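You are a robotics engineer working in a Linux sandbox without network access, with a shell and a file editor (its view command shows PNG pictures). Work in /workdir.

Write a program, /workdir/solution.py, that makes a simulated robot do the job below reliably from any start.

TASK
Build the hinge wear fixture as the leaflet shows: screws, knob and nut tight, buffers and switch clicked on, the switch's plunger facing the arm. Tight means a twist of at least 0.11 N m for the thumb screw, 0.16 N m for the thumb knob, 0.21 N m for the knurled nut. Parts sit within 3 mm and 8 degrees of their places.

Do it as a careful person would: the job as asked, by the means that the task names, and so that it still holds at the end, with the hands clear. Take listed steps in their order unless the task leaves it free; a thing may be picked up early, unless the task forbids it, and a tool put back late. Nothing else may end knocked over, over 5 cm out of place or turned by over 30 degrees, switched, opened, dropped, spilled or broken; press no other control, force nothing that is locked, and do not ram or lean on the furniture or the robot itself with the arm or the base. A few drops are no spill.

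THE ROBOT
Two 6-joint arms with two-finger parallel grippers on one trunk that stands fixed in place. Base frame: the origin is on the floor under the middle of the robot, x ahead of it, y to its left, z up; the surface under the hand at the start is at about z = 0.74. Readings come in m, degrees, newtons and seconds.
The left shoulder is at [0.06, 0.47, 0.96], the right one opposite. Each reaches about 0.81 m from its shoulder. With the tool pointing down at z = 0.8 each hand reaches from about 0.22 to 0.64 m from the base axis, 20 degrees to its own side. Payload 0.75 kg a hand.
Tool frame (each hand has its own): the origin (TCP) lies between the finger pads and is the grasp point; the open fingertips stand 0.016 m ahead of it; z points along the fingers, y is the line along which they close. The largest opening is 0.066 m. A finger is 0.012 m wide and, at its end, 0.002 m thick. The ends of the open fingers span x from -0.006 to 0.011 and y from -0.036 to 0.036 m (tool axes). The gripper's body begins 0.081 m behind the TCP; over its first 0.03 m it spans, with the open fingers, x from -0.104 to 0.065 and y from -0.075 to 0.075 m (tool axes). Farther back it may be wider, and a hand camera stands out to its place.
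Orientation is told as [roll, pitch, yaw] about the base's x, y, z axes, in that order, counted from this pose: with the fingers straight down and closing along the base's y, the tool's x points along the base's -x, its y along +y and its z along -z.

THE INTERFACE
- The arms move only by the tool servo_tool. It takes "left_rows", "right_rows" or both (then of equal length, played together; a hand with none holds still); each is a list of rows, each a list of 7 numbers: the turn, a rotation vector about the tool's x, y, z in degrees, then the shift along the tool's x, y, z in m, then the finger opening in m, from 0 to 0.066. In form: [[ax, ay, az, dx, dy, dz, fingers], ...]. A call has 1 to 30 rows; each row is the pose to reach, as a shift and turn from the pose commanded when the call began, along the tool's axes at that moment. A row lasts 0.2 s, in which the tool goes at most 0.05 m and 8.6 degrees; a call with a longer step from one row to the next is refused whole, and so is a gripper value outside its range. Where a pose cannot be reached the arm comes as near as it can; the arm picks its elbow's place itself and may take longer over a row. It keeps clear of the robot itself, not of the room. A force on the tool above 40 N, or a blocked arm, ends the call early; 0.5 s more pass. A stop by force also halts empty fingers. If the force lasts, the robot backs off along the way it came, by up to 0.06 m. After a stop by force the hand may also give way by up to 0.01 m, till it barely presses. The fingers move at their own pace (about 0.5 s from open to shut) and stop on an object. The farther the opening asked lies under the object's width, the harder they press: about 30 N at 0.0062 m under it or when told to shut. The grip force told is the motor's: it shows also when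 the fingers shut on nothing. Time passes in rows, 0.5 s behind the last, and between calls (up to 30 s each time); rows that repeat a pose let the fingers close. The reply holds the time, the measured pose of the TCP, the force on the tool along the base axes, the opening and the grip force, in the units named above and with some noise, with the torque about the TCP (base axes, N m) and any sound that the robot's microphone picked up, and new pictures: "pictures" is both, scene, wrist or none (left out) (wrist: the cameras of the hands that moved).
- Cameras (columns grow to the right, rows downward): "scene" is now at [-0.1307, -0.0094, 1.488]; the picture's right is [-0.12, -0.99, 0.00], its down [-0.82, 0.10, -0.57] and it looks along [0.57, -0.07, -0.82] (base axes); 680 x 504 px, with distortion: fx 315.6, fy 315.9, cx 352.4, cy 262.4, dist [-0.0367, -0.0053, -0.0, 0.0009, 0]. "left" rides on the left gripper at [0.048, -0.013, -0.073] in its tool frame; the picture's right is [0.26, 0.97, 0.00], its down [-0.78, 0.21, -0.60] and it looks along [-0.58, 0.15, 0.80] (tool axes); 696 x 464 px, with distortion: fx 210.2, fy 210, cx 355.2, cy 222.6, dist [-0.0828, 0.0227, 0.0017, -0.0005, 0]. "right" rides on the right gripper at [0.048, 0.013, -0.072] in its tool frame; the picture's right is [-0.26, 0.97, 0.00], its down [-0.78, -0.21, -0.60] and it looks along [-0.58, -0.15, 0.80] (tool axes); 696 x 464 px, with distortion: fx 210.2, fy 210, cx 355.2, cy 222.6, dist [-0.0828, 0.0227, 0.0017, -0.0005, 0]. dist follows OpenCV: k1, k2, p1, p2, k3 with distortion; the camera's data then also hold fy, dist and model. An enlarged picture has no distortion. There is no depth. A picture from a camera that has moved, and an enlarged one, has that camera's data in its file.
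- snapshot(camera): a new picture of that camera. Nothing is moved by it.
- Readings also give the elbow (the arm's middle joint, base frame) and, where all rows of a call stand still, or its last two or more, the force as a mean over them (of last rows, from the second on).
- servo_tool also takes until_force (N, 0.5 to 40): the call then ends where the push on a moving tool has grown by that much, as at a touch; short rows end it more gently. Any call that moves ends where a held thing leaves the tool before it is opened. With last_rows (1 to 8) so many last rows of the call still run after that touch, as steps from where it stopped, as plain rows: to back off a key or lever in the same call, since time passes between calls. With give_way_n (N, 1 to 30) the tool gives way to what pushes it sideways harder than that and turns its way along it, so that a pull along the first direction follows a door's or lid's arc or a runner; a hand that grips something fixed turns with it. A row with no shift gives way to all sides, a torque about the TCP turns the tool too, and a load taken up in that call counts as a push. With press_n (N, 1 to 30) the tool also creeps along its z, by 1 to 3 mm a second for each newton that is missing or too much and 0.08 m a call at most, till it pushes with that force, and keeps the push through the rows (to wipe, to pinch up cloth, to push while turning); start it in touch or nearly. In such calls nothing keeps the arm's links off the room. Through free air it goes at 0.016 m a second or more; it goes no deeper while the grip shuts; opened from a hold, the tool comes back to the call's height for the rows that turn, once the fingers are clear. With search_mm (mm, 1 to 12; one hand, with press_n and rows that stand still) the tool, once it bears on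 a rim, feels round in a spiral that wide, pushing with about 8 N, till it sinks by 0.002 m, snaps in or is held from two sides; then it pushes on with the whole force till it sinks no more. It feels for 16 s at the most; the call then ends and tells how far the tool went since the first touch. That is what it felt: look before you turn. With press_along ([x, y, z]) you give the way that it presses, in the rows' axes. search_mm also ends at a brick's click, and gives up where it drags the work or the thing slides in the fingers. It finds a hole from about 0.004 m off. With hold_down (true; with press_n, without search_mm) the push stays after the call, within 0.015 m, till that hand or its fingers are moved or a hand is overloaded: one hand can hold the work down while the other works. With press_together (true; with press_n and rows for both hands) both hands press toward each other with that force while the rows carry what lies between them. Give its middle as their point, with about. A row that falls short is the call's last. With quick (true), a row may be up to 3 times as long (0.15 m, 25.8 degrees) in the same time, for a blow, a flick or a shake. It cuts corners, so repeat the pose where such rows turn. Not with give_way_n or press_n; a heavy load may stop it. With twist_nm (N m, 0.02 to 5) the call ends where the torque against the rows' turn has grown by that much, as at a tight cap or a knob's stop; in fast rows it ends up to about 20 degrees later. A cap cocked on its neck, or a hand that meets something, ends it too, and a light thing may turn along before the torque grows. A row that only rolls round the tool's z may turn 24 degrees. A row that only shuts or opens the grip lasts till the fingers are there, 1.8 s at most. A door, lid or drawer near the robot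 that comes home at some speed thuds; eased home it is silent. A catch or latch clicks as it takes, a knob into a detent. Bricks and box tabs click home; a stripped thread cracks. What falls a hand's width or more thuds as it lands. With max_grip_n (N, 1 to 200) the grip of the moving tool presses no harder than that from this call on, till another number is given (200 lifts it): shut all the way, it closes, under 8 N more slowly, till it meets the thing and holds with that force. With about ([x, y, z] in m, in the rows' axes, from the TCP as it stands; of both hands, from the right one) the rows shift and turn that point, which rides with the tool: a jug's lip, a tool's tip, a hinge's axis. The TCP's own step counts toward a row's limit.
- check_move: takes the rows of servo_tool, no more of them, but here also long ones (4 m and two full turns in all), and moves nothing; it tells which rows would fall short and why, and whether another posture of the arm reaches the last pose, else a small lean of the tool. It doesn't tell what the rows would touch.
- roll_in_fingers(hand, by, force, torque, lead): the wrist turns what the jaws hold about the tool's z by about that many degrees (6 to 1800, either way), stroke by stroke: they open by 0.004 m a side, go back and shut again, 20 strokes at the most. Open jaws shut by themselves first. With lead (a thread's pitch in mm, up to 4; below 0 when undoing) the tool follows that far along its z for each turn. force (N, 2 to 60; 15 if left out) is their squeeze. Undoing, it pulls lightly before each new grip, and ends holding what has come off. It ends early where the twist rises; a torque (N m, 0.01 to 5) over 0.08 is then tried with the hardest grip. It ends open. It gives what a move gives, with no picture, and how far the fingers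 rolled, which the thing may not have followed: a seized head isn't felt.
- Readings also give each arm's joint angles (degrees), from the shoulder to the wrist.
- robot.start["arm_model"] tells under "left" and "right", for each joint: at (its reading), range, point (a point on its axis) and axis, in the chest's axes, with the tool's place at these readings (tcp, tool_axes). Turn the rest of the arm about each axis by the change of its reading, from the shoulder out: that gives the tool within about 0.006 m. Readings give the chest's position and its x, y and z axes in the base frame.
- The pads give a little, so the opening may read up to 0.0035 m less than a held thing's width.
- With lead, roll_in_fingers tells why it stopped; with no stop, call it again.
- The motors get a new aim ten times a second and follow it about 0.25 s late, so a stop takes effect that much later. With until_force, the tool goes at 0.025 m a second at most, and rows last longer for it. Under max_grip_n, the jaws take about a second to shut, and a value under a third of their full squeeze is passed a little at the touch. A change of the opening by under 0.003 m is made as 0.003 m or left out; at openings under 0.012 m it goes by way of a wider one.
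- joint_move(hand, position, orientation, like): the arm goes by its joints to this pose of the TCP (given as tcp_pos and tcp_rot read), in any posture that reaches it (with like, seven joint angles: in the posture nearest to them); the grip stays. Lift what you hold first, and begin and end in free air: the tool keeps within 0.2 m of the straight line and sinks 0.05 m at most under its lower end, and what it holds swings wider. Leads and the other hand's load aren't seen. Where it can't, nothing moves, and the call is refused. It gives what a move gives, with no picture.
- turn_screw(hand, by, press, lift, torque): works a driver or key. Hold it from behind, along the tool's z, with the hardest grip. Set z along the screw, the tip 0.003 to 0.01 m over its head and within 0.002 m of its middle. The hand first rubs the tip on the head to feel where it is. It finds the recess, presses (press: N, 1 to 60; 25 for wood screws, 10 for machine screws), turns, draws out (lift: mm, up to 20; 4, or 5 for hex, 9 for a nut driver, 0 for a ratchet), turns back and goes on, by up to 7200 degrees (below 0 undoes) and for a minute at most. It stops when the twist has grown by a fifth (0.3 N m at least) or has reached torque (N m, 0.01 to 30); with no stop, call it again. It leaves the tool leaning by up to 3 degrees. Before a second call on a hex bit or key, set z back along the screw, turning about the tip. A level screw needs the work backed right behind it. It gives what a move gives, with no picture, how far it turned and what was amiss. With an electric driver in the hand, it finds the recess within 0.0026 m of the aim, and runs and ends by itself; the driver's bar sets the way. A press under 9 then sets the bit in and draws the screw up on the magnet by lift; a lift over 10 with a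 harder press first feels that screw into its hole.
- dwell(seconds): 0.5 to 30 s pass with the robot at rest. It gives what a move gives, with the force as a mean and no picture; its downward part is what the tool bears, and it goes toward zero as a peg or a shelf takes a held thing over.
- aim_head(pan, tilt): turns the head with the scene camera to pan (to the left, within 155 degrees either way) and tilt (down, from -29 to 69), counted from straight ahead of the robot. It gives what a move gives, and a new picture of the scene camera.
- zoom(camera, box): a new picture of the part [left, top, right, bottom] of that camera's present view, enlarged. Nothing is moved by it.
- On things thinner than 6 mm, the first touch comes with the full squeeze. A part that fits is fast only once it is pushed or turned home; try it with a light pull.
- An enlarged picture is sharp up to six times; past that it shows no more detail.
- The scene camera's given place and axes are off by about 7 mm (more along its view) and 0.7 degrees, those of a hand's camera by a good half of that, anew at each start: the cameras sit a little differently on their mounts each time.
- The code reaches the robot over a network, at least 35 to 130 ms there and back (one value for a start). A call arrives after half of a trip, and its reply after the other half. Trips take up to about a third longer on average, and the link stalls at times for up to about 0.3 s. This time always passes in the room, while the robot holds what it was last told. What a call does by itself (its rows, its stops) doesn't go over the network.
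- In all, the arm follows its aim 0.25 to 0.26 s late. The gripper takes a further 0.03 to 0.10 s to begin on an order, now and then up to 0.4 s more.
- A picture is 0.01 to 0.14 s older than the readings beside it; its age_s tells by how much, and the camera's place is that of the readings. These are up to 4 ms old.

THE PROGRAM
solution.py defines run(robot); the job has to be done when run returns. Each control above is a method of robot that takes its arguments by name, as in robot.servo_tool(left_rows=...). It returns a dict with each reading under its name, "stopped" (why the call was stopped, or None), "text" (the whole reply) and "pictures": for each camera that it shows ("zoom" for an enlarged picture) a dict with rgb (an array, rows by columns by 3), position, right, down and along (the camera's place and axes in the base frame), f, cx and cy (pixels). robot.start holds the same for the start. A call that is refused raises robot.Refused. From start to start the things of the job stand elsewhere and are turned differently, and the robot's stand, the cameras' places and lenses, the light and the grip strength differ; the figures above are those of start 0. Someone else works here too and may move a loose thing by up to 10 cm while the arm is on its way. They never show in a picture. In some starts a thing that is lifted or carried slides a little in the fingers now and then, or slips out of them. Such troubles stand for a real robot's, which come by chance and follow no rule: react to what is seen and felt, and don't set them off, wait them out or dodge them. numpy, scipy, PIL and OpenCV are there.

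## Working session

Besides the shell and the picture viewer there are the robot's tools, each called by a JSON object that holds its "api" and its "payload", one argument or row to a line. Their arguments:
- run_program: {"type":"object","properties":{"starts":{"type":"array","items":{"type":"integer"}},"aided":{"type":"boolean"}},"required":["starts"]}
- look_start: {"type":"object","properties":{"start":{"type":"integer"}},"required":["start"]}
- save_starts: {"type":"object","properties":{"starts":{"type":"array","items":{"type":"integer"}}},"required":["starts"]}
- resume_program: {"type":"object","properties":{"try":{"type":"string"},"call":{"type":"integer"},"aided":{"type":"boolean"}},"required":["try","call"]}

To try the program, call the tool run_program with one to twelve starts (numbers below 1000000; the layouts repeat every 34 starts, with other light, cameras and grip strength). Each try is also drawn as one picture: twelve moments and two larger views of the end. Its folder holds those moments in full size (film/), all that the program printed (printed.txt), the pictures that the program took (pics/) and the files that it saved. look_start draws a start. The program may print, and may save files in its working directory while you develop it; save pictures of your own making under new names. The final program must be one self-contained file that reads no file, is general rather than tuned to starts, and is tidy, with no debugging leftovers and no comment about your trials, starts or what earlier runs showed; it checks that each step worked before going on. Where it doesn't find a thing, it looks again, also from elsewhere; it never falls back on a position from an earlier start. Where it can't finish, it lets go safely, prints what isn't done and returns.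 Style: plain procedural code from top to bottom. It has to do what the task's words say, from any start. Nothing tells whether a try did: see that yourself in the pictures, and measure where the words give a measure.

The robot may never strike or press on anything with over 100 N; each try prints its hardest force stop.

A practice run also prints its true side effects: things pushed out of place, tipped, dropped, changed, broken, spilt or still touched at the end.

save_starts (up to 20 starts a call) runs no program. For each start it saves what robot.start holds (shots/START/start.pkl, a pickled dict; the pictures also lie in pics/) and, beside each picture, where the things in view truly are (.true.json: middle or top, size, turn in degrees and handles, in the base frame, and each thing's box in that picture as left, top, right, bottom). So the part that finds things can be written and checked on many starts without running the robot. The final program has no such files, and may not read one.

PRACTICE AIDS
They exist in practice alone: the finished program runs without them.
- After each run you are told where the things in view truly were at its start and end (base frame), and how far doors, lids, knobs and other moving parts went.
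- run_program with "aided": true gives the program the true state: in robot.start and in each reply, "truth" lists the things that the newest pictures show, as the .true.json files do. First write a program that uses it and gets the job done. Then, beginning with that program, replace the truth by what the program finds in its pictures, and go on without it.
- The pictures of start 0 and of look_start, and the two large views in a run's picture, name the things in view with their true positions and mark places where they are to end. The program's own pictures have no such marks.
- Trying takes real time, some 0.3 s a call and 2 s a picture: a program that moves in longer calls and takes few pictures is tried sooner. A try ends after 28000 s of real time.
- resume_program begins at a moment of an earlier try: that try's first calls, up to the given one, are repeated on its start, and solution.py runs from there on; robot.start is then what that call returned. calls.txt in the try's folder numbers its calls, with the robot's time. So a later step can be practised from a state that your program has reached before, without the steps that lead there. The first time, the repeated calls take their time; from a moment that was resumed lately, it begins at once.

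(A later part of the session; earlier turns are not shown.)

```bash
cd /workdir/src; cat p7_survey.py p8_handle.py
```

```text
# --------------------------------------------------------------------------------------- survey

# Colours against that of the table, as logarithms: brightness, red over green, blue over both.
COLOURS = {"table": (0, 0, 0), "shade": (-0.45, 0.01, -0.02), "grey": (0, -0.06, 0.17), "black": (-1, -0.07, 0.18),
           "navy": (-0.4, -0.28, 0.56), "blue": (-0.4, -0.48, 0.9), "green": (-0.6, -0.6, 0.03),
           "brass": (-0.1, 0.05, -0.34), "yellow": (-0.3, 0.11, -0.92), "gold": (-0.25, 0.17, -0.59),
           "wood": (-0.45, 0.22, -0.31), "copper": (-0.6, 0.44, -0.53), "orange": (-0.55, 0.52, -0.85),
           "red": (-0.8, 0.95, -0.47), "purple": (-0.45, 0.42, 0.6), "white": (0.28, -0.02, 0.06),
           "glare": (0.1, -0.06, -0.16)}
COLOUR_NUMBERS = {name: number for number, name in enumerate(COLOURS)}
TAKEN = -1
LIKELY, SURE = 0.9, 1.3  # scores of a match
LEAFLET_HEIGHT = 280
DECK_EDGE, DECK_HEIGHT = 208, 62
SADDLE_HEIGHT = 16
# The rolls and pitches at which a part that is not round may lie when it is not upright.
TUMBLES = {"bracket": [(20, 0), (-20, 0), (0, 15), (0, -15), (105, 0), (-105, 0), (0, 99), (0, -124)],
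           "door arm": [(20, 0), (-20, 0), (0, 9), (0, -9), (101, 0), (-101, 0)],
           "switch": [(90, 0), (-90, 0), (180, 0), (35, 0), (-35, 0), (0, 25), (0, -25), (0, 90), (0, -90)]}


def top_view(lens, camera):
    """Enlarged pictures of the table, joined to one as from straight above with a pixel for each mm."""
    eye, size = lens.T[:3, 3], np.array(lens.rgb.shape[1::-1])
    above = Record(T=shift(*eye) @ turn("z", -90) @ turn("x", 180), f=eye[2], centre=map_pixels(eye))
    pixels = project(lens, box(150, 880, -760, 760, 0, 0))
    low, high = np.maximum(pixels.min(0), 0), np.minimum(pixels.max(0), size)
    tile = (high - low) / [4, 2] + 8
    total, weights = 0, 1e-6
    for corner in np.transpose(grid(np.linspace(low[0], high[0] - tile[0], 4), (low[1], high[1] - tile[1]))):
        view = zoomed(camera, np.r_[corner, corner + tile], lens.T)
        rays = np.array([[1, 0, -view.centre[0]], [0, 1, -view.centre[1]], [0, 0, view.f]])
        H = [[above.f, 0, above.centre[0]], [0, above.f, above.centre[1]], [0, 0, 1]] \
            @ (inverse(above.T) @ view.T)[:3, :3] @ rays
        rows, columns = (np.minimum(np.arange(n), np.arange(n)[::-1]) for n in view.rgb.shape[:2])
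        weight = cv2.warpPerspective(np.minimum.outer(rows, columns).astype(np.float32), H, MAP_SIZE)[..., None]
        total = total + weight * cv2.warpPerspective(view.rgb, H, MAP_SIZE, flags=cv2.INTER_CUBIC)
        weights = weights + weight
    return make_view((total / weights).astype(np.uint8), above.T, above.f, above.centre)


def colour_numbers(view):
    """The nearest known colour for each pixel of a top view; off the table, the pixels count as taken."""
    colours = np.log(view.soft + 8) @ np.array([[1 / 3, 1, -0.5], [1 / 3, -1, -0.5], [1 / 3, 0, 1]], np.float32)
    small, lit = colours[::4, ::4], view.layers[::4, ::4, 0] > 60
    table = np.median(small[40:130, 40:340][lit[40:130, 40:340]], axis=0)
    for tolerance in (2.5, 1.5, 1):
        bare = length((small - table) / [0.14, 0.025, 0.04], axis=2)[..., None] < tolerance
        sums = sum(cv2.GaussianBlur(np.dstack([small * bare, bare]), (0, 0), s) * k for s, k in ((8, 1), (40, 0.05)))
        table = sums[..., :3] / (sums[..., 3:] + 1e-9)
    colours = (colours - cv2.resize(table, MAP_SIZE)) * np.float32([0.25, 1.4, 1])
    known = np.float32(list(COLOURS.values())) * np.float32([0.25, 1.4, 1])
    numbers = (2 * colours @ known.T - (known ** 2).sum(1)).argmax(2).astype(np.int8)
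    numbers[numbers == COLOUR_NUMBERS["white"]] = COLOUR_NUMBERS["grey"]
    bare = max(patches(length(colours, axis=2) < 0.06, 15), key=cv2.contourArea)
    numbers[paint(np.zeros(numbers.shape, np.uint8), bare, 1) == 0] = TAKEN
    return numbers


def coloured(numbers, colours):
    return np.isin(numbers, [COLOUR_NUMBERS[colour] for colour in colours.split("/")])


def patches(mask, width):
    """The outlines of the mask's areas that are wider than the width, holes counted in."""
    def outlines(image):
        return cv2.findContours(image, cv2.RETR_EXTERNAL, cv2.CHAIN_APPROX_SIMPLE)[0]

    whole = cv2.drawContours(np.zeros(mask.shape, np.uint8), outlines(mask.astype(np.uint8)), -1, 1, cv2.FILLED)
    kernel = cv2.getStructuringElement(cv2.MORPH_ELLIPSE, (width, width))
    return [points[:, 0] for points in outlines(cv2.morphologyEx(whole, cv2.MORPH_OPEN, kernel))]


def sketch(view, thing, T):
    """The thing's silhouette, with 1 for its main colour and 2 for the other, and where that begins in the view."""
    pieces = sorted(thing.solids, key=lambda piece: moved(T, piece.middle)[2])
    pixels = [project(view, moved(T, piece.points)) for piece in pieces]
    low = np.floor(np.vstack(pixels).min(0)).astype(int) - 5
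    image = np.zeros((np.ceil(np.vstack(pixels).max(0)).astype(int) + 6 - low)[::-1], np.uint8)
    for piece, points in zip(pieces, pixels):
        paint(image, points - low, 1 if piece is thing.solids[0] else len(thing.colours))
    return image, low


def window(low, shape):
    return np.ix_(*(np.clip(np.arange(a, a + n), 0, most - 1) for a, n, most in zip(low[::-1], shape, MAP_SIZE[::-1])))


def likeness(view, thing, T, reach):
    """How well the colours of a top view match the thing near the pose, and the pose that matches best."""
    image, low = sketch(view, thing, T)
    numbers = view.numbers[window(low - reach, np.add(image.shape, 2 * reach))]
    main, other, bare = (np.float32(coloured(numbers, c)) for c in (thing.colours[0], thing.colours[-1], "table"))
    other *= 5 if thing.name == "switch" else 1
    kernel = np.ones((3, 3))
    core = cv2.erode(np.uint8(image == 1), kernel)
    rim = (cv2.dilate(image, kernel, iterations=4) > 0) & (cv2.dilate(image, kernel) == 0)
    scores = sum(cv2.matchTemplate(seen, np.float32(where), cv2.TM_CCORR)
                 for seen, where in ((main - bare / 2, core), (other - bare / 4, image == 2), (-main, rim)))
    row, column = np.unravel_index(scores.argmax(), scores.shape)
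    scale = 1 - moved(T, thing.middle)[2] / view.f
    return scores.max() / (core.sum() + np.sum(image == 2)), shift((reach - row) * scale, (reach - column) * scale) @ T


def take_out(view, thing, bears):
    """Marks the pixels that the thing accounts for: where it may bear others, only those of its colour."""
    image, low = sketch(view, thing, thing.T)
    area = window(low, image.shape)
    numbers = view.numbers[area]
    for k, colour in enumerate(thing.colours):
        near = cv2.dilate(np.uint8(image == k + 1), np.ones((5, 5))) > 0
        numbers[near & coloured(numbers, colour) if bears or (k == 0 and not thing.width) else near] = TAKEN
    view.numbers[area] = numbers


def rested(view, thing, T):
    """The pose, moved along the line of sight till the thing rests on what is under it."""
    eye, points = view.T[:3, 3], np.vstack([corners(thing.solids), thing.middle * [1, 1, 0]])
    for _ in range(2):
        at, ray = moved(T, points), eye - moved(T, thing.middle)
        T = shift(*ray / ray[2] * (view.ground[map_cells(at)] - at[:, 2]).max()) @ T
    return T


def attitudes(thing):
    """The ways in which the thing may lie, and how unlikely each is."""
    if not thing.round:
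        ways = [(yaw, 0, 0) for yaw in range(0, 360, 4)]
        ways += [(yaw, roll, pitch) for yaw in range(0, 360, 12) for roll, pitch in TUMBLES.get(thing.name, ())]
        yaws, rolls, pitches = np.transpose(ways)
        return turn("z", yaws) @ turn("x", rolls) @ turn("y", pitches), 0.15 * ((rolls != 0) | (pitches != 0))
    yaws, tilts = grid(range(0, 360, 15), range(0, 91 if thing.even else 181, 15))
    possible = ((yaws == 0) | (tilts % 180 > 0)) & (thing.stands | (tilts > 40))
    yaws, tilts = yaws[possible], tilts[possible]
    return turn("z", yaws) @ turn("y", tilts), 0.11 * (tilts % 90 > 0) + 0.05 * (tilts != 90 * (not thing.stands))


def find(view, thing, least):
    """Looks for the thing all over a top view; gives its poses that score above the least, the best one first."""
    main = np.float32(coloured(view.numbers, thing.colours[0]))
    size = np.sqrt(np.prod(np.sort(np.ptp(thing.solids[0].points, axis=0))[1:]))
    density = cv2.blur(cv2.blur(main, (int(size * 0.7),) * 2), (int(size * 0.5),) * 2)
    if "washer" in thing.name:
        density *= 1 + cv2.dilate(np.uint8(view.ground == SADDLE_HEIGHT), np.ones((31, 31)))
    turns, doubts = attitudes(thing)
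    found = []
    for enough in (1.75, 1.75, 1.75, 1.75, 1.3, 1.3, 1.3, 1.3):
        row, column = np.unravel_index(density.argmax(), density.shape)
        if density[row, column] < 0.15 or any(entry[0] > enough for entry in found):
            break
        cv2.circle(density, (int(column), int(row)), int(size), 0, cv2.FILLED)
        starts = shift(880 - row, 760 - column) @ turns @ shift(*-thing.solids[0].middle)
        matches = [likeness(view, thing, rested(view, thing, T), int(0.35 * size + 6) + 60 * (thing.name == "door arm"))
                   for T in starts]
        scores = np.array([score for score, _ in matches]) - doubts
        if scores.max() < 0.2:
            continue
        scores += thing.round * (lean(turns) % 180 < 1)
        for _ in range(12 if thing.round else 4):
            k = scores.argmax()
            T, tip = rested(view, thing, matches[k][1]), 5 if doubts[k] > 0.1 else 0.1
            errors = freedom(moved(T, thing.middle), (tip, tip, 4), (4, 4, 4))
            edges = fit(view, thing.shape, T, errors, 10, (3, 2, 1.5, 1, 0.7, 0.5))
            on_saddle = "washer" in thing.name and abs(T[2, 3] - SADDLE_HEIGHT) < 1 and doubts[k] == 0
            in_vain = sum(length(moved(T, thing.middle)[:2] - place[:2]) < 20 for place in thing.sought_at)
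            score = likeness(view, thing, edges.T, 1)[0] + edges.support - doubts[k] + on_saddle / 2 - in_vain / 5
            found.append((score, rested(view, thing, tidied(thing, edges.T))))
            found[-1] += (likeness(view, thing, edges.T, 1)[0], edges.support) #D
            scores[differences(thing, turns, turns[k]) < 20] = -1
    found.sort(key=lambda entry: -entry[0])
    state.scores = np.array([(f[0], f[2], f[3], lean(f[1])) for f in found]) #D
    found = [f[:2] for f in found] #D
    return [T for score, T in found if score > max(least, found[0][0] - 0.25)]


def differences(thing, poses, T):
    """By how many degrees the thing lies otherwise in the poses than in T."""
    return np.max([angle_between(poses[..., :3, k], T[:3, k]) for k in ((2,) if thing.round else (0, 2))], axis=0)


def note_surroundings(view):
    """Notes the robot's deck, and the leaflet and whatever else stands at the back, as obstacles."""
    state.surroundings = np.zeros(MAP_SIZE[::-1], np.float32)
    lines = cv2.morphologyEx(np.log(view.layers[..., 0] + 8), cv2.MORPH_GRADIENT, np.ones((3, 3))) > 0.15
    lines &= cv2.dilate(np.uint8(view.numbers == TAKEN), np.ones((15, 15))) == 0
    marked = lines | (view.numbers > COLOUR_NUMBERS["shade"])
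    for points in patches(np.pad(marked, ((1, 0), (0, 0)), constant_values=True), 61):
        if points[:, 1].min() < 5:
            paint(state.surroundings, points, LEAFLET_HEIGHT)
    state.surroundings = cv2.dilate(state.surroundings, np.ones((11, 11)))
    paint(state.surroundings, map_pixels(box(0, DECK_EDGE, -760, 760, 0, 0)), DECK_HEIGHT)


def read_table(view, whole, least=LIKELY):
    """Finds the things that have no known place in a top view.

    In a reading of the whole table, the fixture is among them. Any other one also seeks on top of what is built.
    """
    state.report = [] #D
    view.numbers, view.ground = colour_numbers(view), np.zeros(MAP_SIZE[::-1], np.float32)
    if whole:
        state.spare = cv2.distanceTransform(np.uint8(view.numbers != TAKEN), cv2.DIST_L2, 3)
    for thing in sorted(state.things.values(), key=lambda thing: thing.T is None and thing is not state.fixture):
        if thing is state.fixture and whole:
            poses = find(view, thing, least)
            if not poses:
                raise Trouble("the fixture is not to be seen")
            thing.T = poses[0] if thing.T is None else thing.T
            move_fixture(poses[0])
        elif thing.T is None:
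            thing.guesses = find(view, thing, least)
            if not thing.guesses:
                continue
            thing.T = thing.guesses[0]
        state.report.append((thing.name, state.scores)) #D
        bears = not whole and (thing is state.fixture or thing.base)
        take_out(view, thing, bears)
        view.blockers.append((thing.shape, thing.T, 1.0))
        if bears or not thing.width:
            view.ground = np.maximum(view.ground, cv2.erode(height_map([thing]), np.ones((5, 5))))
        if thing is state.fixture:
            if whole:
                note_surroundings(view)
            view.numbers[state.surroundings > 0] = TAKEN


def scene_view():
    park(*HANDS)
    pan = (0, 15, -15)[state.setbacks % 3] if state.fixture.T is None else 0
    picture = state.robot.aim_head(pan=pan, tilt=55)["pictures"]["scene"]
    T = state.scene_error @ told_pose(picture)
    return top_view(make_view(picture["rgb"], T, picture["f"], (picture["cx"], picture["cy"])), "scene")


def survey():
    """Finds the fixture and all loose things anew."""
    view = scene_view()
    for thing in placed(state.fixture):
        thing.T = thing.T if thing.base else None
    read_table(view, True)
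    if len(placed()) < len(state.things):
        read_table(view, False, SURE)
    first, second = state.things["first screw"], state.things["second screw"]
    if not first.base and second.T is not None and centre(second)[2] > STEPS["bracket"].seat[2, 3]:
        # A screw that has fallen on the bracket is in the other one's way, so it goes in first.
        first.T, first.guesses, second.T, second.guesses = second.T, second.guesses, first.T, first.guesses
    show_table(view) #D


def look_for(thing):
    """Looks for a thing that the head's camera has missed, from above with the hands' cameras."""
    views = []
    for hand, x, y in product(HANDS, (420, 560), (80, 330)):
        if thing.T is None:
            arm = state.arms[hand]
            tools = tool_poses(*grid(range(-90, 91, 15), (15, 30), range(0, 360, 15)))
            tools[:, :3, 3] = [x, y * np.sign(SHOULDER[hand][1]), 340] - (tools @ arm.mount)[:, :3, 3]
            bring_over(hand, tools[np.argmin(posture_costs(hand, tools, 0) - lean(tools @ arm.mount) / 5)])
            arm.lens.T = camera_pose(hand)
            views.append(top_view(arm.lens, hand))
            read_table(views[-1], False, SURE)
            show_table(views[-1]) #D
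    for view in views:
        if thing.T is None:
            read_table(view, False)
            show_table(view) #D
    if thing.T is None:
        raise Trouble(f"the {thing.name} is nowhere to be seen")


# ------------------------------------------------------------------------------------- handling

def centre(thing):
    return moved(thing.T, thing.middle)


def tidied(thing, T):
    """The pose with an even thing's top up, a nearly upright one upright, and a round one's y axis level."""
    if thing.even and lean(T) > 90:
        T = T @ upside_down(thing)
    if min(lean(T), 180 - lean(T)) < 6:
        middle = moved(T, thing.middle)
        T = shift(*middle) @ aligning(T[:3, 2], np.array([0, 0, np.sign(T[2, 2])])) @ shift(*-middle) @ T
    elif thing.round:
        T = T @ turn("z", heading(T[2, :2]))
    return T


def move_fixture(T):
    change = T @ inverse(state.fixture.T)
    for thing in placed():
        if thing is state.fixture or thing.base:
            thing.T = change @ thing.T


def in_the_way(*left_out):
    """What may hide a thing from a camera, apart from the things left out."""
    return [(thing.shape, thing.T, 1.0) for thing in placed(*left_out)] \
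        + [(arm.held.shape, true_tool(hand) @ arm.grip, 1.5) for hand, arm in state.arms.items() if arm.held]


def pixels_per_mm(view, point):
    return view.f / length(point - view.T[:3, 3])


def shank_support(view, thing, T):
    """How well the thing's shank or pin shows where the pose has it."""
    shape = [solid(thing.solids[0].points, seen=False), *thing.solids[1:]]
    return fit(view, shape, T, freedom(T[:3, 3], 0.5, 0.3), 0, (2, 1)).support


def spot(hand, thing, slack):
    """Finds a thing within slack of its place in the hand's camera, and tells how it has moved."""
    view = hand_view(hand, moved(thing.T, thing.cloud), 2 * slack + 4)
    view.blockers += in_the_way(thing)
    old, before = thing.T, centre(thing)

    def attempt(T, tip):
        middle = moved(T, thing.middle)
        return fit(view, thing.shape, T, freedom(middle, (tip, tip, 6), (slack, slack, 2)),
                   int(1.4 * slack * pixels_per_mm(view, middle)), (8, 6, 4, 3, 2, 1.5, 1))

    found = attempt(old, 0.5 if abs(wrapped(4 * lean(old))) < 12 else 5)
    others = thing.guesses[1:6] if found.support < (0.9 if thing.round else 0.75) else []
    if found.support < 0.7 and thing.round and not thing.base:
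        turns = attitudes(thing)[0]
        others += [shift(*before) @ R @ shift(*-thing.middle) for R in turns[::len(turns) // 40 | 1]]
    elif found.support < 0.7 and not thing.base:
        pivot = thing.solids[0].middle
        rolls, pitches = grid(range(-24, 25, 12), range(-20, 21, 10))
        others += list(old @ shift(*pivot) @ turn("x", rolls) @ turn("y", pitches) @ shift(*-pivot))
    for T in others:
        other = attempt(T, 8)
        found = other if other.support > found.support + 0.05 else found
    if not thing.stands and not thing.base:  # a screw's head looks much the same from either end
        end_for_end = attempt(found.T @ shift(z=2 * thing.solids[0].middle[2]) @ turn("y", 180), 3)
        found = max(found, end_for_end, key=lambda way: way.support + shank_support(view, thing, way.T) / 2)
    show("spot " + thing.name, view, found) #D
    if found.support < (0.45 if thing.base else 0.6):
        raise Trouble(f"the {thing.name} is not where it was")
    new = tidied(thing, found.T)
    axis = new[:3, 2] * (-1 if thing.even and new[:3, 2] @ old[:3, 2] < 0 else 1)
    swing = aligning(old[:3, 2], axis) if thing.round else pose((new @ inverse(old))[:3, :3], (0, 0, 0))
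    change = shift(*moved(new, thing.middle)) @ swing @ shift(*-before)
    thing.T, thing.guesses = change @ old, []
    say("spot", centre(thing) - before, to_twist(swing)[:3], "at", centre(thing), lean(thing.T).round()) #D
    return change


def slide(hand, T, speed=0.3):
    """Moves along a straight line to the tool pose."""
    start = true_tool(hand)
    twist = to_twist(inverse(start) @ T)
    shares = np.linspace(0, 1, int(length(twist[3:]) / 12 + length(twist[:3]) / 8) + 2)[1:]
    goals = joints_for(hand, np.array([start @ from_twist(twist * share) for share in shares]))
    if np.isnan(goals).any():
        raise Trouble("a place is out of reach")
    travel(hand, goals, speed)


def lower(hand, T):
    """Slides slowly to the tool pose, or as far as it goes."""
    with suppress(Blocked):
        slide(hand, T, 0.1)


def miss(hand, T):
    """How far the held thing's foot, else the pads' middle, is from where the tool pose would have it."""
    point = state.arms[hand].grip[:3, 3] if state.arms[hand].held else PAD
    return moved(true_tool(hand), point) - moved(T, point)


def settle(hand, T, tolerance, sag=0):
    """Comes down on the tool pose, again and again with a better aim, till it is met. Gives that aim."""
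    aim = shift(z=sag) @ T
    for attempt in range(5):
        if attempt:
            aim = shift(*np.clip(miss(hand, T), -3, 3) * [-0.5, -0.5, -0.4]) @ aim
            slide(hand, shift(z=7) @ aim, 0.2)
        slide(hand, aim, 0.1)
        say("settle", miss(hand, T)) #D
        if length(miss(hand, T) / [1, 1, 3]) < tolerance:
            break
    return aim


def lift(hand):
    """Rises straight up till the fingers and what they hold are clear."""
    arm, tool = state.arms[hand], true_tool(hand)
    map_room(arm.held)
    heights = np.arange(25, 101, 5)
    tools = shift(z=heights) @ tool
    clear = (hand_room(hand, tools) > 14) & (gripper_room(tools, FULL_OPENING) > 8)
    rise = heights[np.argmax(clear | (heights == 100))] + 12
    while rise > 0 and not joints_for(hand, shift(z=rise) @ tool)[2] > 18:
        rise -= 5
    slide(hand, shift(z=rise) @ tool)


def grips(hand, width):
    """Whether the fingers have shut on something that wide."""
    return abs(state.arms[hand].gap - width + 1.5) < 3.5


def check_hold(hand):
    """Measures how the held thing sits in the fingers."""
    arm = state.arms[hand]
    thing, tool = arm.held, true_tool(hand)
    if not grips(hand, arm.width):
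        raise Trouble(f"the {thing.name} is not in the fingers")
    T = tool @ arm.grip
    view = hand_view(hand, moved(T, thing.cloud), 12)
    pad = moved(tool, PAD)

    def attempt(pivot, slack):
        errors = np.vstack([freedom(pad, (0.5, slack, 1), (slack, 0.4, slack), tool),
                            freedom(pad, (0, 0, 5 * (arm.width == PIN_WIDTH)), 0, T)])
        start = tool @ shift(*PAD) @ turn("y", pivot) @ shift(*-PAD) @ arm.grip
        return fit(view, thing.shape, start, errors, int(2 * slack * pixels_per_mm(view, pad)), (6, 4, 3, 2, 1.5, 1))

    found = attempt(0, 1.5)
    if found.support < 0.85:
        slipped = best_fit([attempt(pivot, 5) for pivot in (0, -10, 10, -22, 22)])
        say("  slipped?", round(found.support, 2), round(slipped.support, 2)) #D
        found = slipped if slipped.support > found.support + 0.08 else found
    show("hold " + thing.name, view, found) #D
    if found.support < 0.25:
        raise Trouble(f"the {thing.name} sits badly in the fingers")
    say("hold", "gap", round(arm.gap, 1), "turn", to_twist(inverse(tool) @ found.T @ inverse(arm.grip))[:3], "shift", moved(inverse(tool) @ found.T, thing.grips[0].point) - moved(arm.grip, thing.grips[0].point)) #D
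    arm.grip = inverse(tool) @ found.T


def pick(hand, thing, tool, width):
    """Takes the thing up with the tool pose, unless it turns out to lie otherwise than was thought."""
    arm, between_pads = state.arms[hand], moved(inverse(thing.T) @ tool, PAD)
    above = max(45, moved(thing.T, thing.cloud)[:, 2].max() - tool[2, 3] + 30)
    map_room(thing)
    arm.opening = roomiest(shift(z=22) @ tool, width, FULL_OPENING)
    bring_over(hand, shift(z=above) @ tool)
    thing.sought_at.append(centre(thing))
    change = spot(hand, thing, 12)
    if length(to_twist(change)[:3]) > 10:
        thing.sought_at.pop()
        thing.T = tidied(thing, thing.T)
        return False
    map_room(thing)
    tool = change @ tool
    slide(hand, shift(z=26) @ tool)
    tool = spot(hand, thing, 3) @ tool
    arm.opening = roomiest(tool, width, 17)
    slide(hand, shift(z=18) @ tool, 0.1)
    settle(hand, tool, 1.4)
    if miss(hand, tool)[2] > 9:
        raise Trouble(f"the fingers do not get round the {thing.name}")
    if miss(hand, tool)[2] > 3.5:
        relax(hand)
    grip = inverse(true_tool(hand)) @ thing.T
    arm.grip = shift(y=-moved(grip, between_pads)[1]) @ grip
    arm.held, arm.width, arm.taken_at, thing.T, thing.base = thing, width, tool, None, None
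    set_opening(hand, 0)
    if grips(hand, width):
        lift(hand)
    check_hold(hand)
    return True


def holding_pose(hand, place, planned):
    """The tool pose near the planned one that brings the held thing to the place."""
    arm = state.arms[hand]
    tools = place @ turn("z", np.arange(360.0) if arm.held.round else [0]) @ inverse(arm.grip)
    return tools[length(to_twist(inverse(planned) @ tools)[:, :3], axis=1).argmin()]


def let_go(hand):
    arm = state.arms[hand]
    thing, arm.held = arm.held, None
    thing.T = tidied(thing, true_tool(hand) @ arm.grip)
    set_opening(hand, arm.width + 7)
    lift(hand)


def touch_down(hand, tool):
    """Lowers the hand to the tool pose or, if that comes first, till it meets something."""
    slide(hand, shift(z=12) @ tool)
    for height in (6, 2, -2):
        lower(hand, shift(z=height) @ tool)
        if miss(hand, tool)[2] > height + 3:
            break
    say("touch down", miss(hand, tool)) #D


def put_down(hand, place, planned):
    thing = state.arms[hand].held
    bring_over(hand, shift(z=40) @ planned)
    check_hold(hand)
    touch_down(hand, holding_pose(hand, place, planned))
    let_go(hand)
    thing.T = shift(z=place[2, 3] - thing.T[2, 3]) @ thing.T


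def tip_upright(door_arm):
    """Tips the door arm from its side back onto its bottom, with a push of the fingertips."""
    way = turn("z", heading(-door_arm.T[:3, 2]))[:3, 0]
    map_room()
    points = moved(door_arm.T, [(x, 0, 10) for x in (60, 90, 120)]) - 20 * way + [0, 0, 14]
    hand, tool = cheapest(*leaning_tools(points, 1, 45))
    state.arms[hand].opening = FULL_OPENING
    bring_over(hand, shift(z=45) @ tool)
    tool = spot(hand, door_arm, 12) @ tool
    set_opening(hand, 0)
    settle(hand, tool, 1.4)
    slide(hand, shift(*36 * way) @ tool, 0.05)
    lift(hand)
    survey()


def fetch(thing, seat, aside=False):
    """Gets the thing into a hand in a way that suits the seat; with aside, onto a free place of the table."""
    for _ in range(7):
        look_for(thing)
        if thing.name == "door arm" and lean(thing.T) > 60:
            tip_upright(thing)
            continue
        move = route(thing, seat, aside)
        if pick(move.hand, thing, move.pick, move.width):
            thing.sought_at = []
            if thing.even and lean(move.place) > 135:
                state.arms[move.hand].grip = state.arms[move.hand].grip @ upside_down(thing)
            if not move.final:
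                put_down(move.hand, move.place, move.put)
            if move.final or aside:
                return move
    raise Trouble(f"the {thing.name} does not come to lie well")


def sight_fixture(hand, target):
    """Measures where the fixture lies from the hand as it stands, most closely at the target, which moves with it."""
    fixture = state.fixture
    view = hand_view(hand, target + np.array(box(-80, 80, -80, 80, 20 - target[2], 10)), 0)
    view.blockers += in_the_way(fixture)
    errors = freedom(target, (0.3, 0.3, 1), (2, 2, 2))
    found = fit(view, fixture.shape, fixture.T, errors, 20, (5, 3, 2, 1.5, 1))
    others = []
    if found.support < 0.99:
        starts = shift(*np.vstack([circle(4.5, 0)[::4], circle(9, 0)[::4]]).T) @ fixture.T
        others += [fit(view, fixture.shape, T, errors, 0, (5, 3, 2, 1)) for T in starts]
    if found.support < 0.75:
        others.append(fit(view, fixture.shape, fixture.T, freedom(target, (0.3, 0.3, 4), (8, 8, 2)), 50, WIDE[3:]))
    for other in others:
        found = other if other.strength > found.strength + 0.015 + 1 / (other.count + 1) else found
    show("seat fixture", view, found) #D
    if found.count < 20:
        return target
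    if found.support < 0.5:
        raise Trouble("the fixture is not where it was")
    say("fixture", moved(found.T @ inverse(fixture.T), target) - target, to_twist(found.T @ inverse(fixture.T))[:3]) #D
    target = moved(found.T @ inverse(fixture.T), target)
    move_fixture(found.T)
    return target


def sight_base(hand, base, target):
    """Measures the fixture, and then more closely the part of it that takes the next one."""
    target = sight_fixture(hand, target)
    view = hand_view(hand, target + np.array(box(-22, 22, -22, 22, -15, 5)), 0)
    view.blockers += in_the_way(base)
    start = base.T
    if base.base:
        start = seat_of(base) @ turn("z", heading((inverse(seat_of(base)) @ base.T)[:3, 0]))
    errors = np.vstack([freedom(start[:3, 3], (0, 0, base.name == "door arm"), 0), freedom(target, 0, (0.7, 0.7, 1.2))])
    found = fit(view, base.shape, start, errors, 0, (12, 8, 6) * bool(base.base) + (4, 3, 2, 1.5, 1))
    show("seat " + base.name, view, found) #D
    say("base", moved(found.T @ inverse(start), target) - target, "strain", round(getattr(found, "strain", 0), 1)) #D
    sound = found.support > 0.5 and found.strain < 3.5
    if base.base:
        base.T = found.T if sound else start
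    elif sound:
        move_fixture(found.T)


def viewing_pose(hand, entry, target, variety):
    """A tool pose over the entry from which the camera looks down on the target past the held thing."""
    arm = state.arms[hand]
    bearing, distance, height = grid(np.radians(range(0, 360, 30)), range(0, 71, 10), (14, 40, 70))
    tools = shift(distance * np.cos(bearing), distance * np.sin(bearing), height) @ entry
    costs = np.minimum(posture_costs(hand, tools, 10) + crowding(gripper_room(tools, arm.gap)), 99)
    cameras = tools @ arm.mount
    sights = target - cameras[:, :3, 3]
    costs += distance / 10 + height / 25 + np.maximum(angle_between(sights, np.array([0, 0, -1.0])) - 48, 0) / 3
    costs += np.maximum(angle_between(sights, cameras[:, :3, 2]) - 35, 0) + state.chance.uniform(0, variety, len(tools))
    fingers = finger_shape(arm.gap) + finger_roots(arm.gap)
    around = target + np.vstack([circle(7, 0)[::2], circle(35, -10)[::2]])
    for k, tool in enumerate(tools):
        eye, points = arm.mount[:3, 3], moved(inverse(tool), around)
        to_thing = inverse(arm.grip)
        costs[k] += 20 * np.mean(hidden(fingers, eye, points, 1)
                                 | hidden(arm.held.shape, moved(to_thing, eye), moved(to_thing, points), 1))
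    say("lookout", distance[costs.argmin()], height[costs.argmin()], "from vertical", angle_between(sights, np.array([0, 0, -1.0]))[costs.argmin()].round(), "cost", costs.min().round(1)) #D
    return tools[costs.argmin()]
```

```bash
cd /workdir/src; cat p1_geom.py p2_shapes.py p3_fit.py
```

```text
"""Builds the hinge wear fixture.

Lengths are in mm and angles in degrees. Poses are 4 x 4 matrices in the base frame, with z counted
from the table top. Things are found by fitting the outlines of their shapes to the pictures.
"""
from contextlib import suppress
from itertools import product
from types import SimpleNamespace as Record

import cv2
import numpy as np
from scipy.spatial import ConvexHull
from scipy.spatial.transform import Rotation

TABLE_HEIGHT = 740.0
HANDS = ("left", "right")
state = Record()


class Trouble(Exception):
    """A step did not work."""


class Blocked(Trouble):
    """An arm has met something."""


# ---------------------------------------------------------------------------------------- poses

def shift(x=0.0, y=0.0, z=0.0):
    x, y, z = np.broadcast_arrays(x, y, z)
    T = np.tile(np.eye(4), x.shape + (1, 1))
    T[..., 0, 3], T[..., 1, 3], T[..., 2, 3] = x, y, z
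    return T


def turn(axis, angle):
    angle = np.radians(angle)
    i, j = {"x": (1, 2), "y": (2, 0), "z": (0, 1)}[axis]
    T = np.tile(np.eye(4), np.shape(angle) + (1, 1))
    T[..., i, i] = T[..., j, j] = np.cos(angle)
    T[..., j, i], T[..., i, j] = np.sin(angle), -np.sin(angle)
    return T


def pose(R, position):
    T = shift(*position)
    T[:3, :3] = R
    return T


inverse = np.linalg.inv
length = np.linalg.norm


def moved(T, points):
    return np.asarray(points, float) @ T[:3, :3].T + T[:3, 3]


def from_twist(x):
    """The pose of a rotation vector and a shift."""
    return pose(Rotation.from_rotvec(x[:3], degrees=True).as_matrix(), x[3:])


def to_twist(T):
    return np.concatenate([Rotation.from_matrix(T[..., :3, :3]).as_rotvec(degrees=True), T[..., :3, 3]], -1)


def angle_between(a, b):
    return np.degrees(np.arctan2(length(np.cross(a, b), axis=-1), np.sum(a * b, -1)))


def lean(T):
    return angle_between(T[..., :3, 2], np.array([0, 0, 1.0]))


def heading(v):
    return np.degrees(np.arctan2(v[..., 1], v[..., 0]))


def wrapped(angle):
    return (angle + 180) % 360 - 180


def aligning(a, b):
    """The smallest rotation that takes the direction a to b."""
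    axis = np.cross(a, b) + [1e-9, 0, 0]
    return from_twist(np.r_[axis / length(axis) * angle_between(a, b), 0, 0, 0])


# --------------------------------------------------------------------------------------- shapes

PIN_WIDTH = 8


def solid(points, seen=True, opaque=True):
    """A convex piece of a shape."""
    points = np.asarray(points, float)
    hull = ConvexHull(points)
    faces = hull.equations
    edges = [(corners[k - 1], corners[k - 2], f, others[k])
             for f, (corners, others) in enumerate(zip(hull.simplices, hull.neighbors)) for k in range(3)
             if others[k] > f and faces[f, :3] @ faces[others[k], :3] < 1 - 1e-9]
    return Record(points=points, middle=points.mean(0), faces=faces, edges=np.array(edges), seen=seen,
                  opaque=opaque, planes=np.unique(faces.round(6), axis=0))


def mark(points, facing=1):
    """A closed line on a face that looks up or down, such as the rim of a hole."""
    return Record(points=points, middle=points.mean(0), planes=None, facing=facing, seen=True, opaque=False)


def box(x0, x1, y0, y1, z0, z1, bevel=0):
    if bevel:
        c = bevel
        return (box(x0, x1, y0 + c, y1 - c, z0 + c, z1 - c) + box(x0 + c, x1 - c, y0, y1, z0 + c, z1 - c)
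                + box(x0 + c, x1 - c, y0 + c, y1 - c, z0, z1))
    return [(x, y, z) for x in (x0, x1) for y in (y0, y1) for z in (z0, z1)]


def circle(r, z, x=0, y=0):
    a = np.arange(32) * np.pi / 16
    return np.c_[x + r * np.cos(a), y + r * np.sin(a), np.full(32, z)]


def cylinder(r, z0, z1, bevel=0, x=0, y=0):
    rings = [(r - bevel, z0), (r, z0 + bevel), (r, z1 - bevel), (r - bevel, z1)] if bevel else [(r, z0), (r, z1)]
    return np.vstack([circle(a, z, x, y) for a, z in rings])


def corners(shape):
    return np.vstack([piece.points for piece in shape])


def ring_shape(r, low, high, bore, hub=0):
    """A ring, perhaps on a narrower hub that goes down to z = 0."""
    shape = [solid(cylinder(r, low, high)), mark(circle(r, high)), mark(circle(bore, high)), mark(circle(r, low), -1)]
    if hub:
        return shape + [solid(cylinder(hub, 0.3, low + 0.5)), mark(circle(hub, 0.3), -1), mark(circle(bore, 0.3), -1)]
    return shape + [mark(circle(bore, low), -1)]


def rectangle(x0, x1, y, z):
    return mark(np.array([(x0, -y, z), (x1, -y, z), (x1, y, z), (x0, y, z)], float))


def finger_shape(opening):
    shape = []
    for side in (1, -1):
        g = opening / 2
        neck = [(-16.2, g + 3.9, -25), (16.3, g + 3.9, -25), (-16.2, g + 14, -25), (16.3, g + 20, -25)]
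        shape.append(solid(np.array(box(-1.9, 8.1, g, g + 1.65, 15.7, 15.7) + neck) * [1, side, 1]))
    return shape


def filled(low, high, step):
    """Points that fill the space between two rectangles, each given as x0, x1, y0, y1, z."""
    def spread(a, b, size):
        return np.linspace(a, b, int(abs(size) / step) + 2)
    return np.array([(x, y, z) for x0, x1, y0, y1, z in spread(low, high, high[4] - low[4])
                     for x in spread(x0, x1, x1 - x0) for y in spread(y0, y1, y1 - y0)])


def grip_at(point, width, flaw=0, spins=(0,)):
    """A place to grip a thing: the pads' middle, the width there, the cost of mounting it so, the turns about z."""
    return Record(point=np.array(point, float), width=width, flaw=flaw, spins=spins)


def make_thing(name, colours, shape, grips=(), is_round=False, even=False):
    """A thing of the job. The first colour is that of its first piece, the last one that of the others.

    An even thing has two like ends.
    """
    solids = [piece for piece in shape if piece.planes is not None]
    bounds = [(piece.points.min(0), piece.points.max(0)) for piece in solids]
    cloud = np.vstack([filled([a[0], b[0], a[1], b[1], a[2]], [a[0], b[0], a[1], b[1], b[2]], 12) for a, b in bounds])
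    return Record(name=name, colours=colours.split(), shape=shape, solids=solids, grips=grips,
                  width=grips[0].width if grips else 0, round=is_round, even=even, stands="screw" not in name,
                  cloud=cloud, middle=(cloud.min(0) + cloud.max(0)) / 2, height=cloud[:, 2].max(),
                  T=None, base=None, guesses=[], sought_at=[])


def round_grips(width, heights):
    return [grip_at((0, 0, z), width, 5 * k) for k, z in enumerate(heights)]


def make_ring(name, colour, r, height, grip_heights, bore=4.55, hub=0, hub_height=0):
    shape = ring_shape(r, hub_height + 0.3, height - 0.3, bore, hub)
    ring = make_thing(name, colour, shape, round_grips(2 * r, grip_heights), True, even=not hub)
    ring.height = height
    return ring


def make_things():
    fixture = [solid(box(-155, 155, -75, 75, 1.7, 16.2, 2.8)),
               solid(box(-140.8, -53.2, -30.8, 30.8, 16, 42.5), opaque=False),
               solid(box(-140, -54, -30, 30, 16, 39.4), seen=False),
               solid(box(-3.3, 43.3, 37.7, 66.3, 16, 54.9)),
               solid(box(73.2, 97, -24.5, 24.5, 16, 61.6)),
               solid(box(-85, 46, -60.5, -52, 16, 16.2), seen=False, opaque=False)]  # the lettering
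    bracket = [solid(box(-62, 18, -27, 27, 0, 5, 0.5)), solid(cylinder(4, 4.5, 85, 1)), rectangle(-61.5, 17.5, 26.5, 5)]
    for side in (1, -1):
        fixture += [solid(box(73.2, 97, 19.8 * side, 25 * side, 61.6, 69)),
                    solid(cylinder(7.85, 15, 55.2, 0.8, 128.1, 50 * side)),
                    solid(cylinder(3.85, 54, 67, 1, 128.1, 50 * side)), mark(circle(3, 39.5, -123, 20 * side))]
        bracket.append(mark(circle(3.8, 5, -48, 20 * side)))
    rack = [solid(box(-25, 195, -25, 75, 0, 8)), solid(cylinder(10.7, 7.5, 21, 0, 0, 50)), mark(circle(7.3, 21, 0, 50))]
    for x in (0, 60):
        rack.append(solid(box(x - 5.4, x + 5.4, -17.6, 17.6, 7.5, 16)))
    for x in (120, 170):
        rack += [solid(cylinder(5, 7.5, 25, 0, x)), mark(circle(3.4, 25, x))]
    door_arm = [solid(box(-20, 190, -17, 17, 0, 10)), solid(cylinder(4, 9.5, 65, 1, 160)), mark(circle(7.4, 10)),
                rectangle(-20, 190, 17, 10)]
    screw = [solid(cylinder(10, 12.9, 28, 1.45)), solid(cylinder(2.8, 0, 13.5, 1.2)), solid(cylinder(5.5, 12, 13.5)),
             mark(circle(8.5, 28)), mark(circle(5.5, 12), -1)]
    switch = [solid(box(-20, 20, -11, 11, 0, 27, 1.2)),
              solid(moved(shift(z=18) @ turn("x", 90), cylinder(5, 10, 21, 0.8)))]
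    buffer = [solid(np.vstack([cylinder(11, 0, 18.7), circle(8.05, 21.7)])), mark(circle(8.05, 21.7)),
              mark(circle(4, 0), -1)]
    switch_grips = [grip_at((0, 2, 19), 40, 0, (90, 270))]
    switch_grips += [grip_at((x, 0, 23), 22, 2, (0, 180)) for x in (-14.5, 14.5)]
    stud_grip = grip_at((160, 0, 48), PIN_WIDTH, np.inf, [*range(45, 136, 15), *range(225, 316, 15)])
    things = [make_thing("fixture", "navy grey", fixture), make_thing("rack", "wood", rack),
              make_thing("bracket", "brass/glare grey", bracket, [grip_at((0, 0, 55), PIN_WIDTH, 0, range(0, 360, 15))]),
              make_thing("door arm", "grey grey", door_arm, [grip_at((90, 0, 8), 34, 0, [180]), stud_grip]),
              make_thing("switch", "green grey", switch, switch_grips),
              make_ring("black disc", "black", 28, 12, [9], 4.8), make_ring("silver disc", "grey", 23, 12, [9], 4.8),
              make_ring("gold disc", "gold/brass/glare", 18, 12, [9], 4.8),
              make_ring("knob", "blue", 16.2, 16, (12, 7), 4.3, 9, 5.6),
              make_ring("nut", "black", 14.2, 16, (12, 7), 4.3, 8, 5.6),
              make_ring("bearing", "yellow/gold/glare", 14, 14, [9.5]), make_ring("sleeve", "red", 9, 20, [10])]
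    for which in ("first", "second"):
        things += [make_thing(which + " screw", "purple grey", screw, round_grips(19, (22, 17)), True),
                   make_thing(which + " buffer", "orange", buffer, round_grips(22, [11]), True)]
    things += [make_ring("thrust washer", "copper/wood", 13, 4, (3, 7)), make_ring("top washer", "grey", 11, 4, (3, 7)),
               make_ring("bush", "grey", 12, 18.6, (17, 10), hub=7, hub_height=10.7)]
    return {thing.name: thing for thing in things}
# --------------------------------------------------------------------------- fitting to pictures

WIDE = (32, 24, 24, 16, 16, 12, 12, 8, 8, 6, 4, 2, 1.2, 1)


def make_view(rgb, T, f, centre):
    """A pinhole picture taken from the pose T."""
    soft = cv2.GaussianBlur(rgb.astype(np.float32), (0, 0), 0.8)
    r, g, b = cv2.split(soft)
    return Record(rgb=rgb, soft=soft, T=T, f=f, centre=np.array(centre, float), blockers=[],
                  layers=np.dstack([(r + g + b) / 3, r - b, 1.2 * g - 0.6 * (r + b)]))


def told_pose(picture):
    u, _, vt = np.linalg.svd(np.stack([picture["right"], picture["down"], picture["along"]], 1))
    return pose(u @ vt, np.array(picture["position"]) * 1000 - [0, 0, TABLE_HEIGHT])


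def project(view, points):
    local = moved(inverse(view.T), points)
    return local[..., :2] / np.maximum(local[..., 2:], 1) * view.f + view.centre


def hidden(shape, eye, points, margin):
    """Which points the shape, grown by the margin, hides from the eye."""
    result = np.zeros(len(points), bool)
    for piece in shape:
        if piece.opaque:
            normals, offsets = piece.planes[:, :3], piece.planes[:, 3] - margin
            a, b = normals @ eye + offsets, points @ normals.T + offsets
            crossing = a / np.where(a == b, 1e-9, a - b)
            enter = np.where(a > 0, np.where(b < 0, crossing, 2), 0).max(1)
            result |= enter < np.where((a <= 0) & (b > 0), crossing, 1).min(1)
    return result


def outline(shape, eye, step):
    """Points on the shape's visible outline, and the outline's outward normals as seen from the eye."""
    found = []
    for k, piece in enumerate(shape): #D
    #F for piece in shape:
        sight = eye - piece.middle
        if piece.planes is not None and piece.seen:
            front = piece.faces[:, :3] @ eye + piece.faces[:, 3] > 0
            first, second = piece.edges[front[piece.edges[:, 2]] != front[piece.edges[:, 3]], :2].T
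        elif piece.planes is None and sight[2] * piece.facing > 0.2 * length(sight):
            first = np.arange(len(piece.points))
            second = np.roll(first, 1)
        else:
            continue
        a, b = piece.points[first], piece.points[second]
        normals = np.cross(a - eye, b - eye)
        spans = length(normals, axis=1) / length(a - eye, axis=1) / length(b - eye, axis=1)
        normals *= np.sign(normals @ sight)[:, None]
        ends = np.cumsum(spans)
        places = np.arange(step / 2, ends[-1] if len(ends) else 0, step)
        i = np.searchsorted(ends, places)
        found.append(np.c_[b[i] + (a[i] - b[i]) * ((ends[i] - places) / spans[i])[:, None], normals[i]])
        found[-1] = np.c_[found[-1], np.full(len(i), k), second[i], first[i], (ends[i] - places) / spans[i]] #D
    found = np.vstack(found)
    found = found[~hidden(shape, eye, found[:, :3], -0.2)]
    state.raw = found #D
    return found[:, :3], found[:, 3:6]


def edge_profiles(view, shape, T, reach):
    """The picture's contrast across the shape's outline, up to reach pixels to either side."""
    M = inverse(view.T) @ T
    points, normals = outline(shape, inverse(M)[:3, 3], (3 if view.f < 800 else 5) / view.f)
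    points = moved(T, points)
    pixels = project(view, points)
    keep = np.all((pixels > 3) & (pixels < np.array(view.rgb.shape[1::-1]) - 4), axis=1)
    for other, where, margin in view.blockers:
        back = inverse(where)
        keep[keep] = ~hidden(other, moved(back, view.T[:3, 3]), moved(back, points[keep]), margin)
    if keep.sum() < 8:
        return None
    state.raw = state.raw[keep] #D
    points, pixels, normals = points[keep], pixels[keep], (normals[keep] @ M[:3, :3].T)[:, :2]
    normals /= length(normals, axis=1)[:, None]
    across = pixels[:, None] + normals[:, None] * np.arange(-reach - 1, reach + 2)[:, None]
    values = sum(cv2.remap(view.layers, (across + k * normals[:, None, ::-1] * [-1, 1]).astype(np.float32), None,
                           cv2.INTER_LINEAR, borderMode=cv2.BORDER_REPLICATE) for k in (-1.5, 0, 1.5)) / 3
    contrast = length(values[:, 2:] - values[:, :-2], axis=2) / (values[:, :, 0].mean(1)[:, None] + 40)
    local = moved(inverse(view.T), points)
    slopes = np.c_[normals, -(normals * local[:, :2]).sum(1) / local[:, 2]] * view.f / local[:, 2:]
    slopes = slopes @ view.T[:3, :3].T
    return Record(points=points, pixels=pixels, normals=normals, contrast=contrast, slopes=slopes)


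def freedom(centre, turns, shifts, frame=np.eye(4)):
    """The likely errors of a pose: turns about the centre and shifts, along the frame's axes."""
    axes = frame[:3, :3].T
    turns, shifts = axes * np.reshape(turns, (-1, 1)), axes * np.reshape(shifts, (-1, 1))
    return np.vstack([np.c_[turns, np.cross(centre, np.radians(turns))], np.c_[0 * shifts, shifts]])


def fit(view, shape, T, errors, search=0, widths=(6, 3, 1.5, 1)):
    """Moves the shape from the pose T, within its likely errors, onto the picture's edges.

    The support is the share of its outline that finds an edge, the strain how far it went for its errors.
    """
    def jacobian(edges):
        motions = np.cross(np.radians(errors[None, :, :3]), edges.points[:, None]) + errors[None, :, 3:]
        return np.einsum("nk,njk->nj", edges.slopes, motions)

    def stepped(T, dx):
        x = dx @ errors
        centre = T[:3, 3]
        goal = centre + x[3:] + np.cross(np.radians(x[:3]), centre)
        return from_twist(np.r_[x[:3], goal]) @ shift(*-centre) @ T

    missed = Record(T=T, support=0.0, strength=0.0, count=0, strain=0.0, spread=errors.T @ errors)
    x, unit = np.zeros(len(errors)), np.eye(len(errors))
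    if search:
        edges = edge_profiles(view, shape, T, search)
        if edges is None:
            return missed
        votes = cv2.GaussianBlur(cv2.dilate(np.minimum(edges.contrast, 0.25), np.ones((1, 3))), (7, 1), 1.5)
        steps = np.linspace(-0.7 * search, 0.7 * search, min(2 * search, 41))
        steps = np.stack(np.meshgrid(steps, steps), -1).reshape(-1, 2)
        cells = np.clip(np.rint(steps @ edges.normals.T).astype(int) + search, 0, 2 * search)
        best = steps[votes[np.arange(len(votes)), cells].sum(1).argmax()]
        J = jacobian(edges)
        x = np.linalg.solve(J.T @ J / 50 + unit, J.T @ (edges.normals @ best) / 50)
        T = stepped(T, x)
    for width in widths:
        reach = int(3 * width + 2)
        edges = edge_profiles(view, shape, T, reach)
        if edges is None:
            return missed
        a, b, c = edges.contrast[:, :-2], edges.contrast[:, 1:-1], edges.contrast[:, 2:]
        peak = (b > a) & (b >= c) & (b > 0.04)
        offsets = np.arange(1 - reach, reach) + 0.5 * peak * (a - c) / np.minimum(a - 2 * b + c, -1e-9)
        J, dx = jacobian(edges), 0 * x
        for _ in range(4):
            pull = peak * np.minimum(b, 0.3) * np.exp(-0.5 * ((offsets - (J @ dx)[:, None]) / width) ** 2)
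            weights = pull.sum(1) / (pull.sum(1) + 0.05)
            misses = (pull * offsets).sum(1) / (pull.sum(1) + 1e-9)
            weighted = J.T * weights / (4 * width ** 2)
            dx = np.linalg.solve(weighted @ J + unit, weighted @ misses - x)
        x, T = x + dx, stepped(T, dx)
    return Record(T=T, support=np.mean(weights > 0.5), strength=weights.mean(), count=len(weights), strain=length(x),
                  edges=edges, weights=weights, J=J, r=misses - J @ dx, raw=state.raw, #D
                  spread=errors.T @ inverse(weighted @ J + unit) @ errors)


def best_fit(fits):
    return max(fits, key=lambda found: found.support)
```

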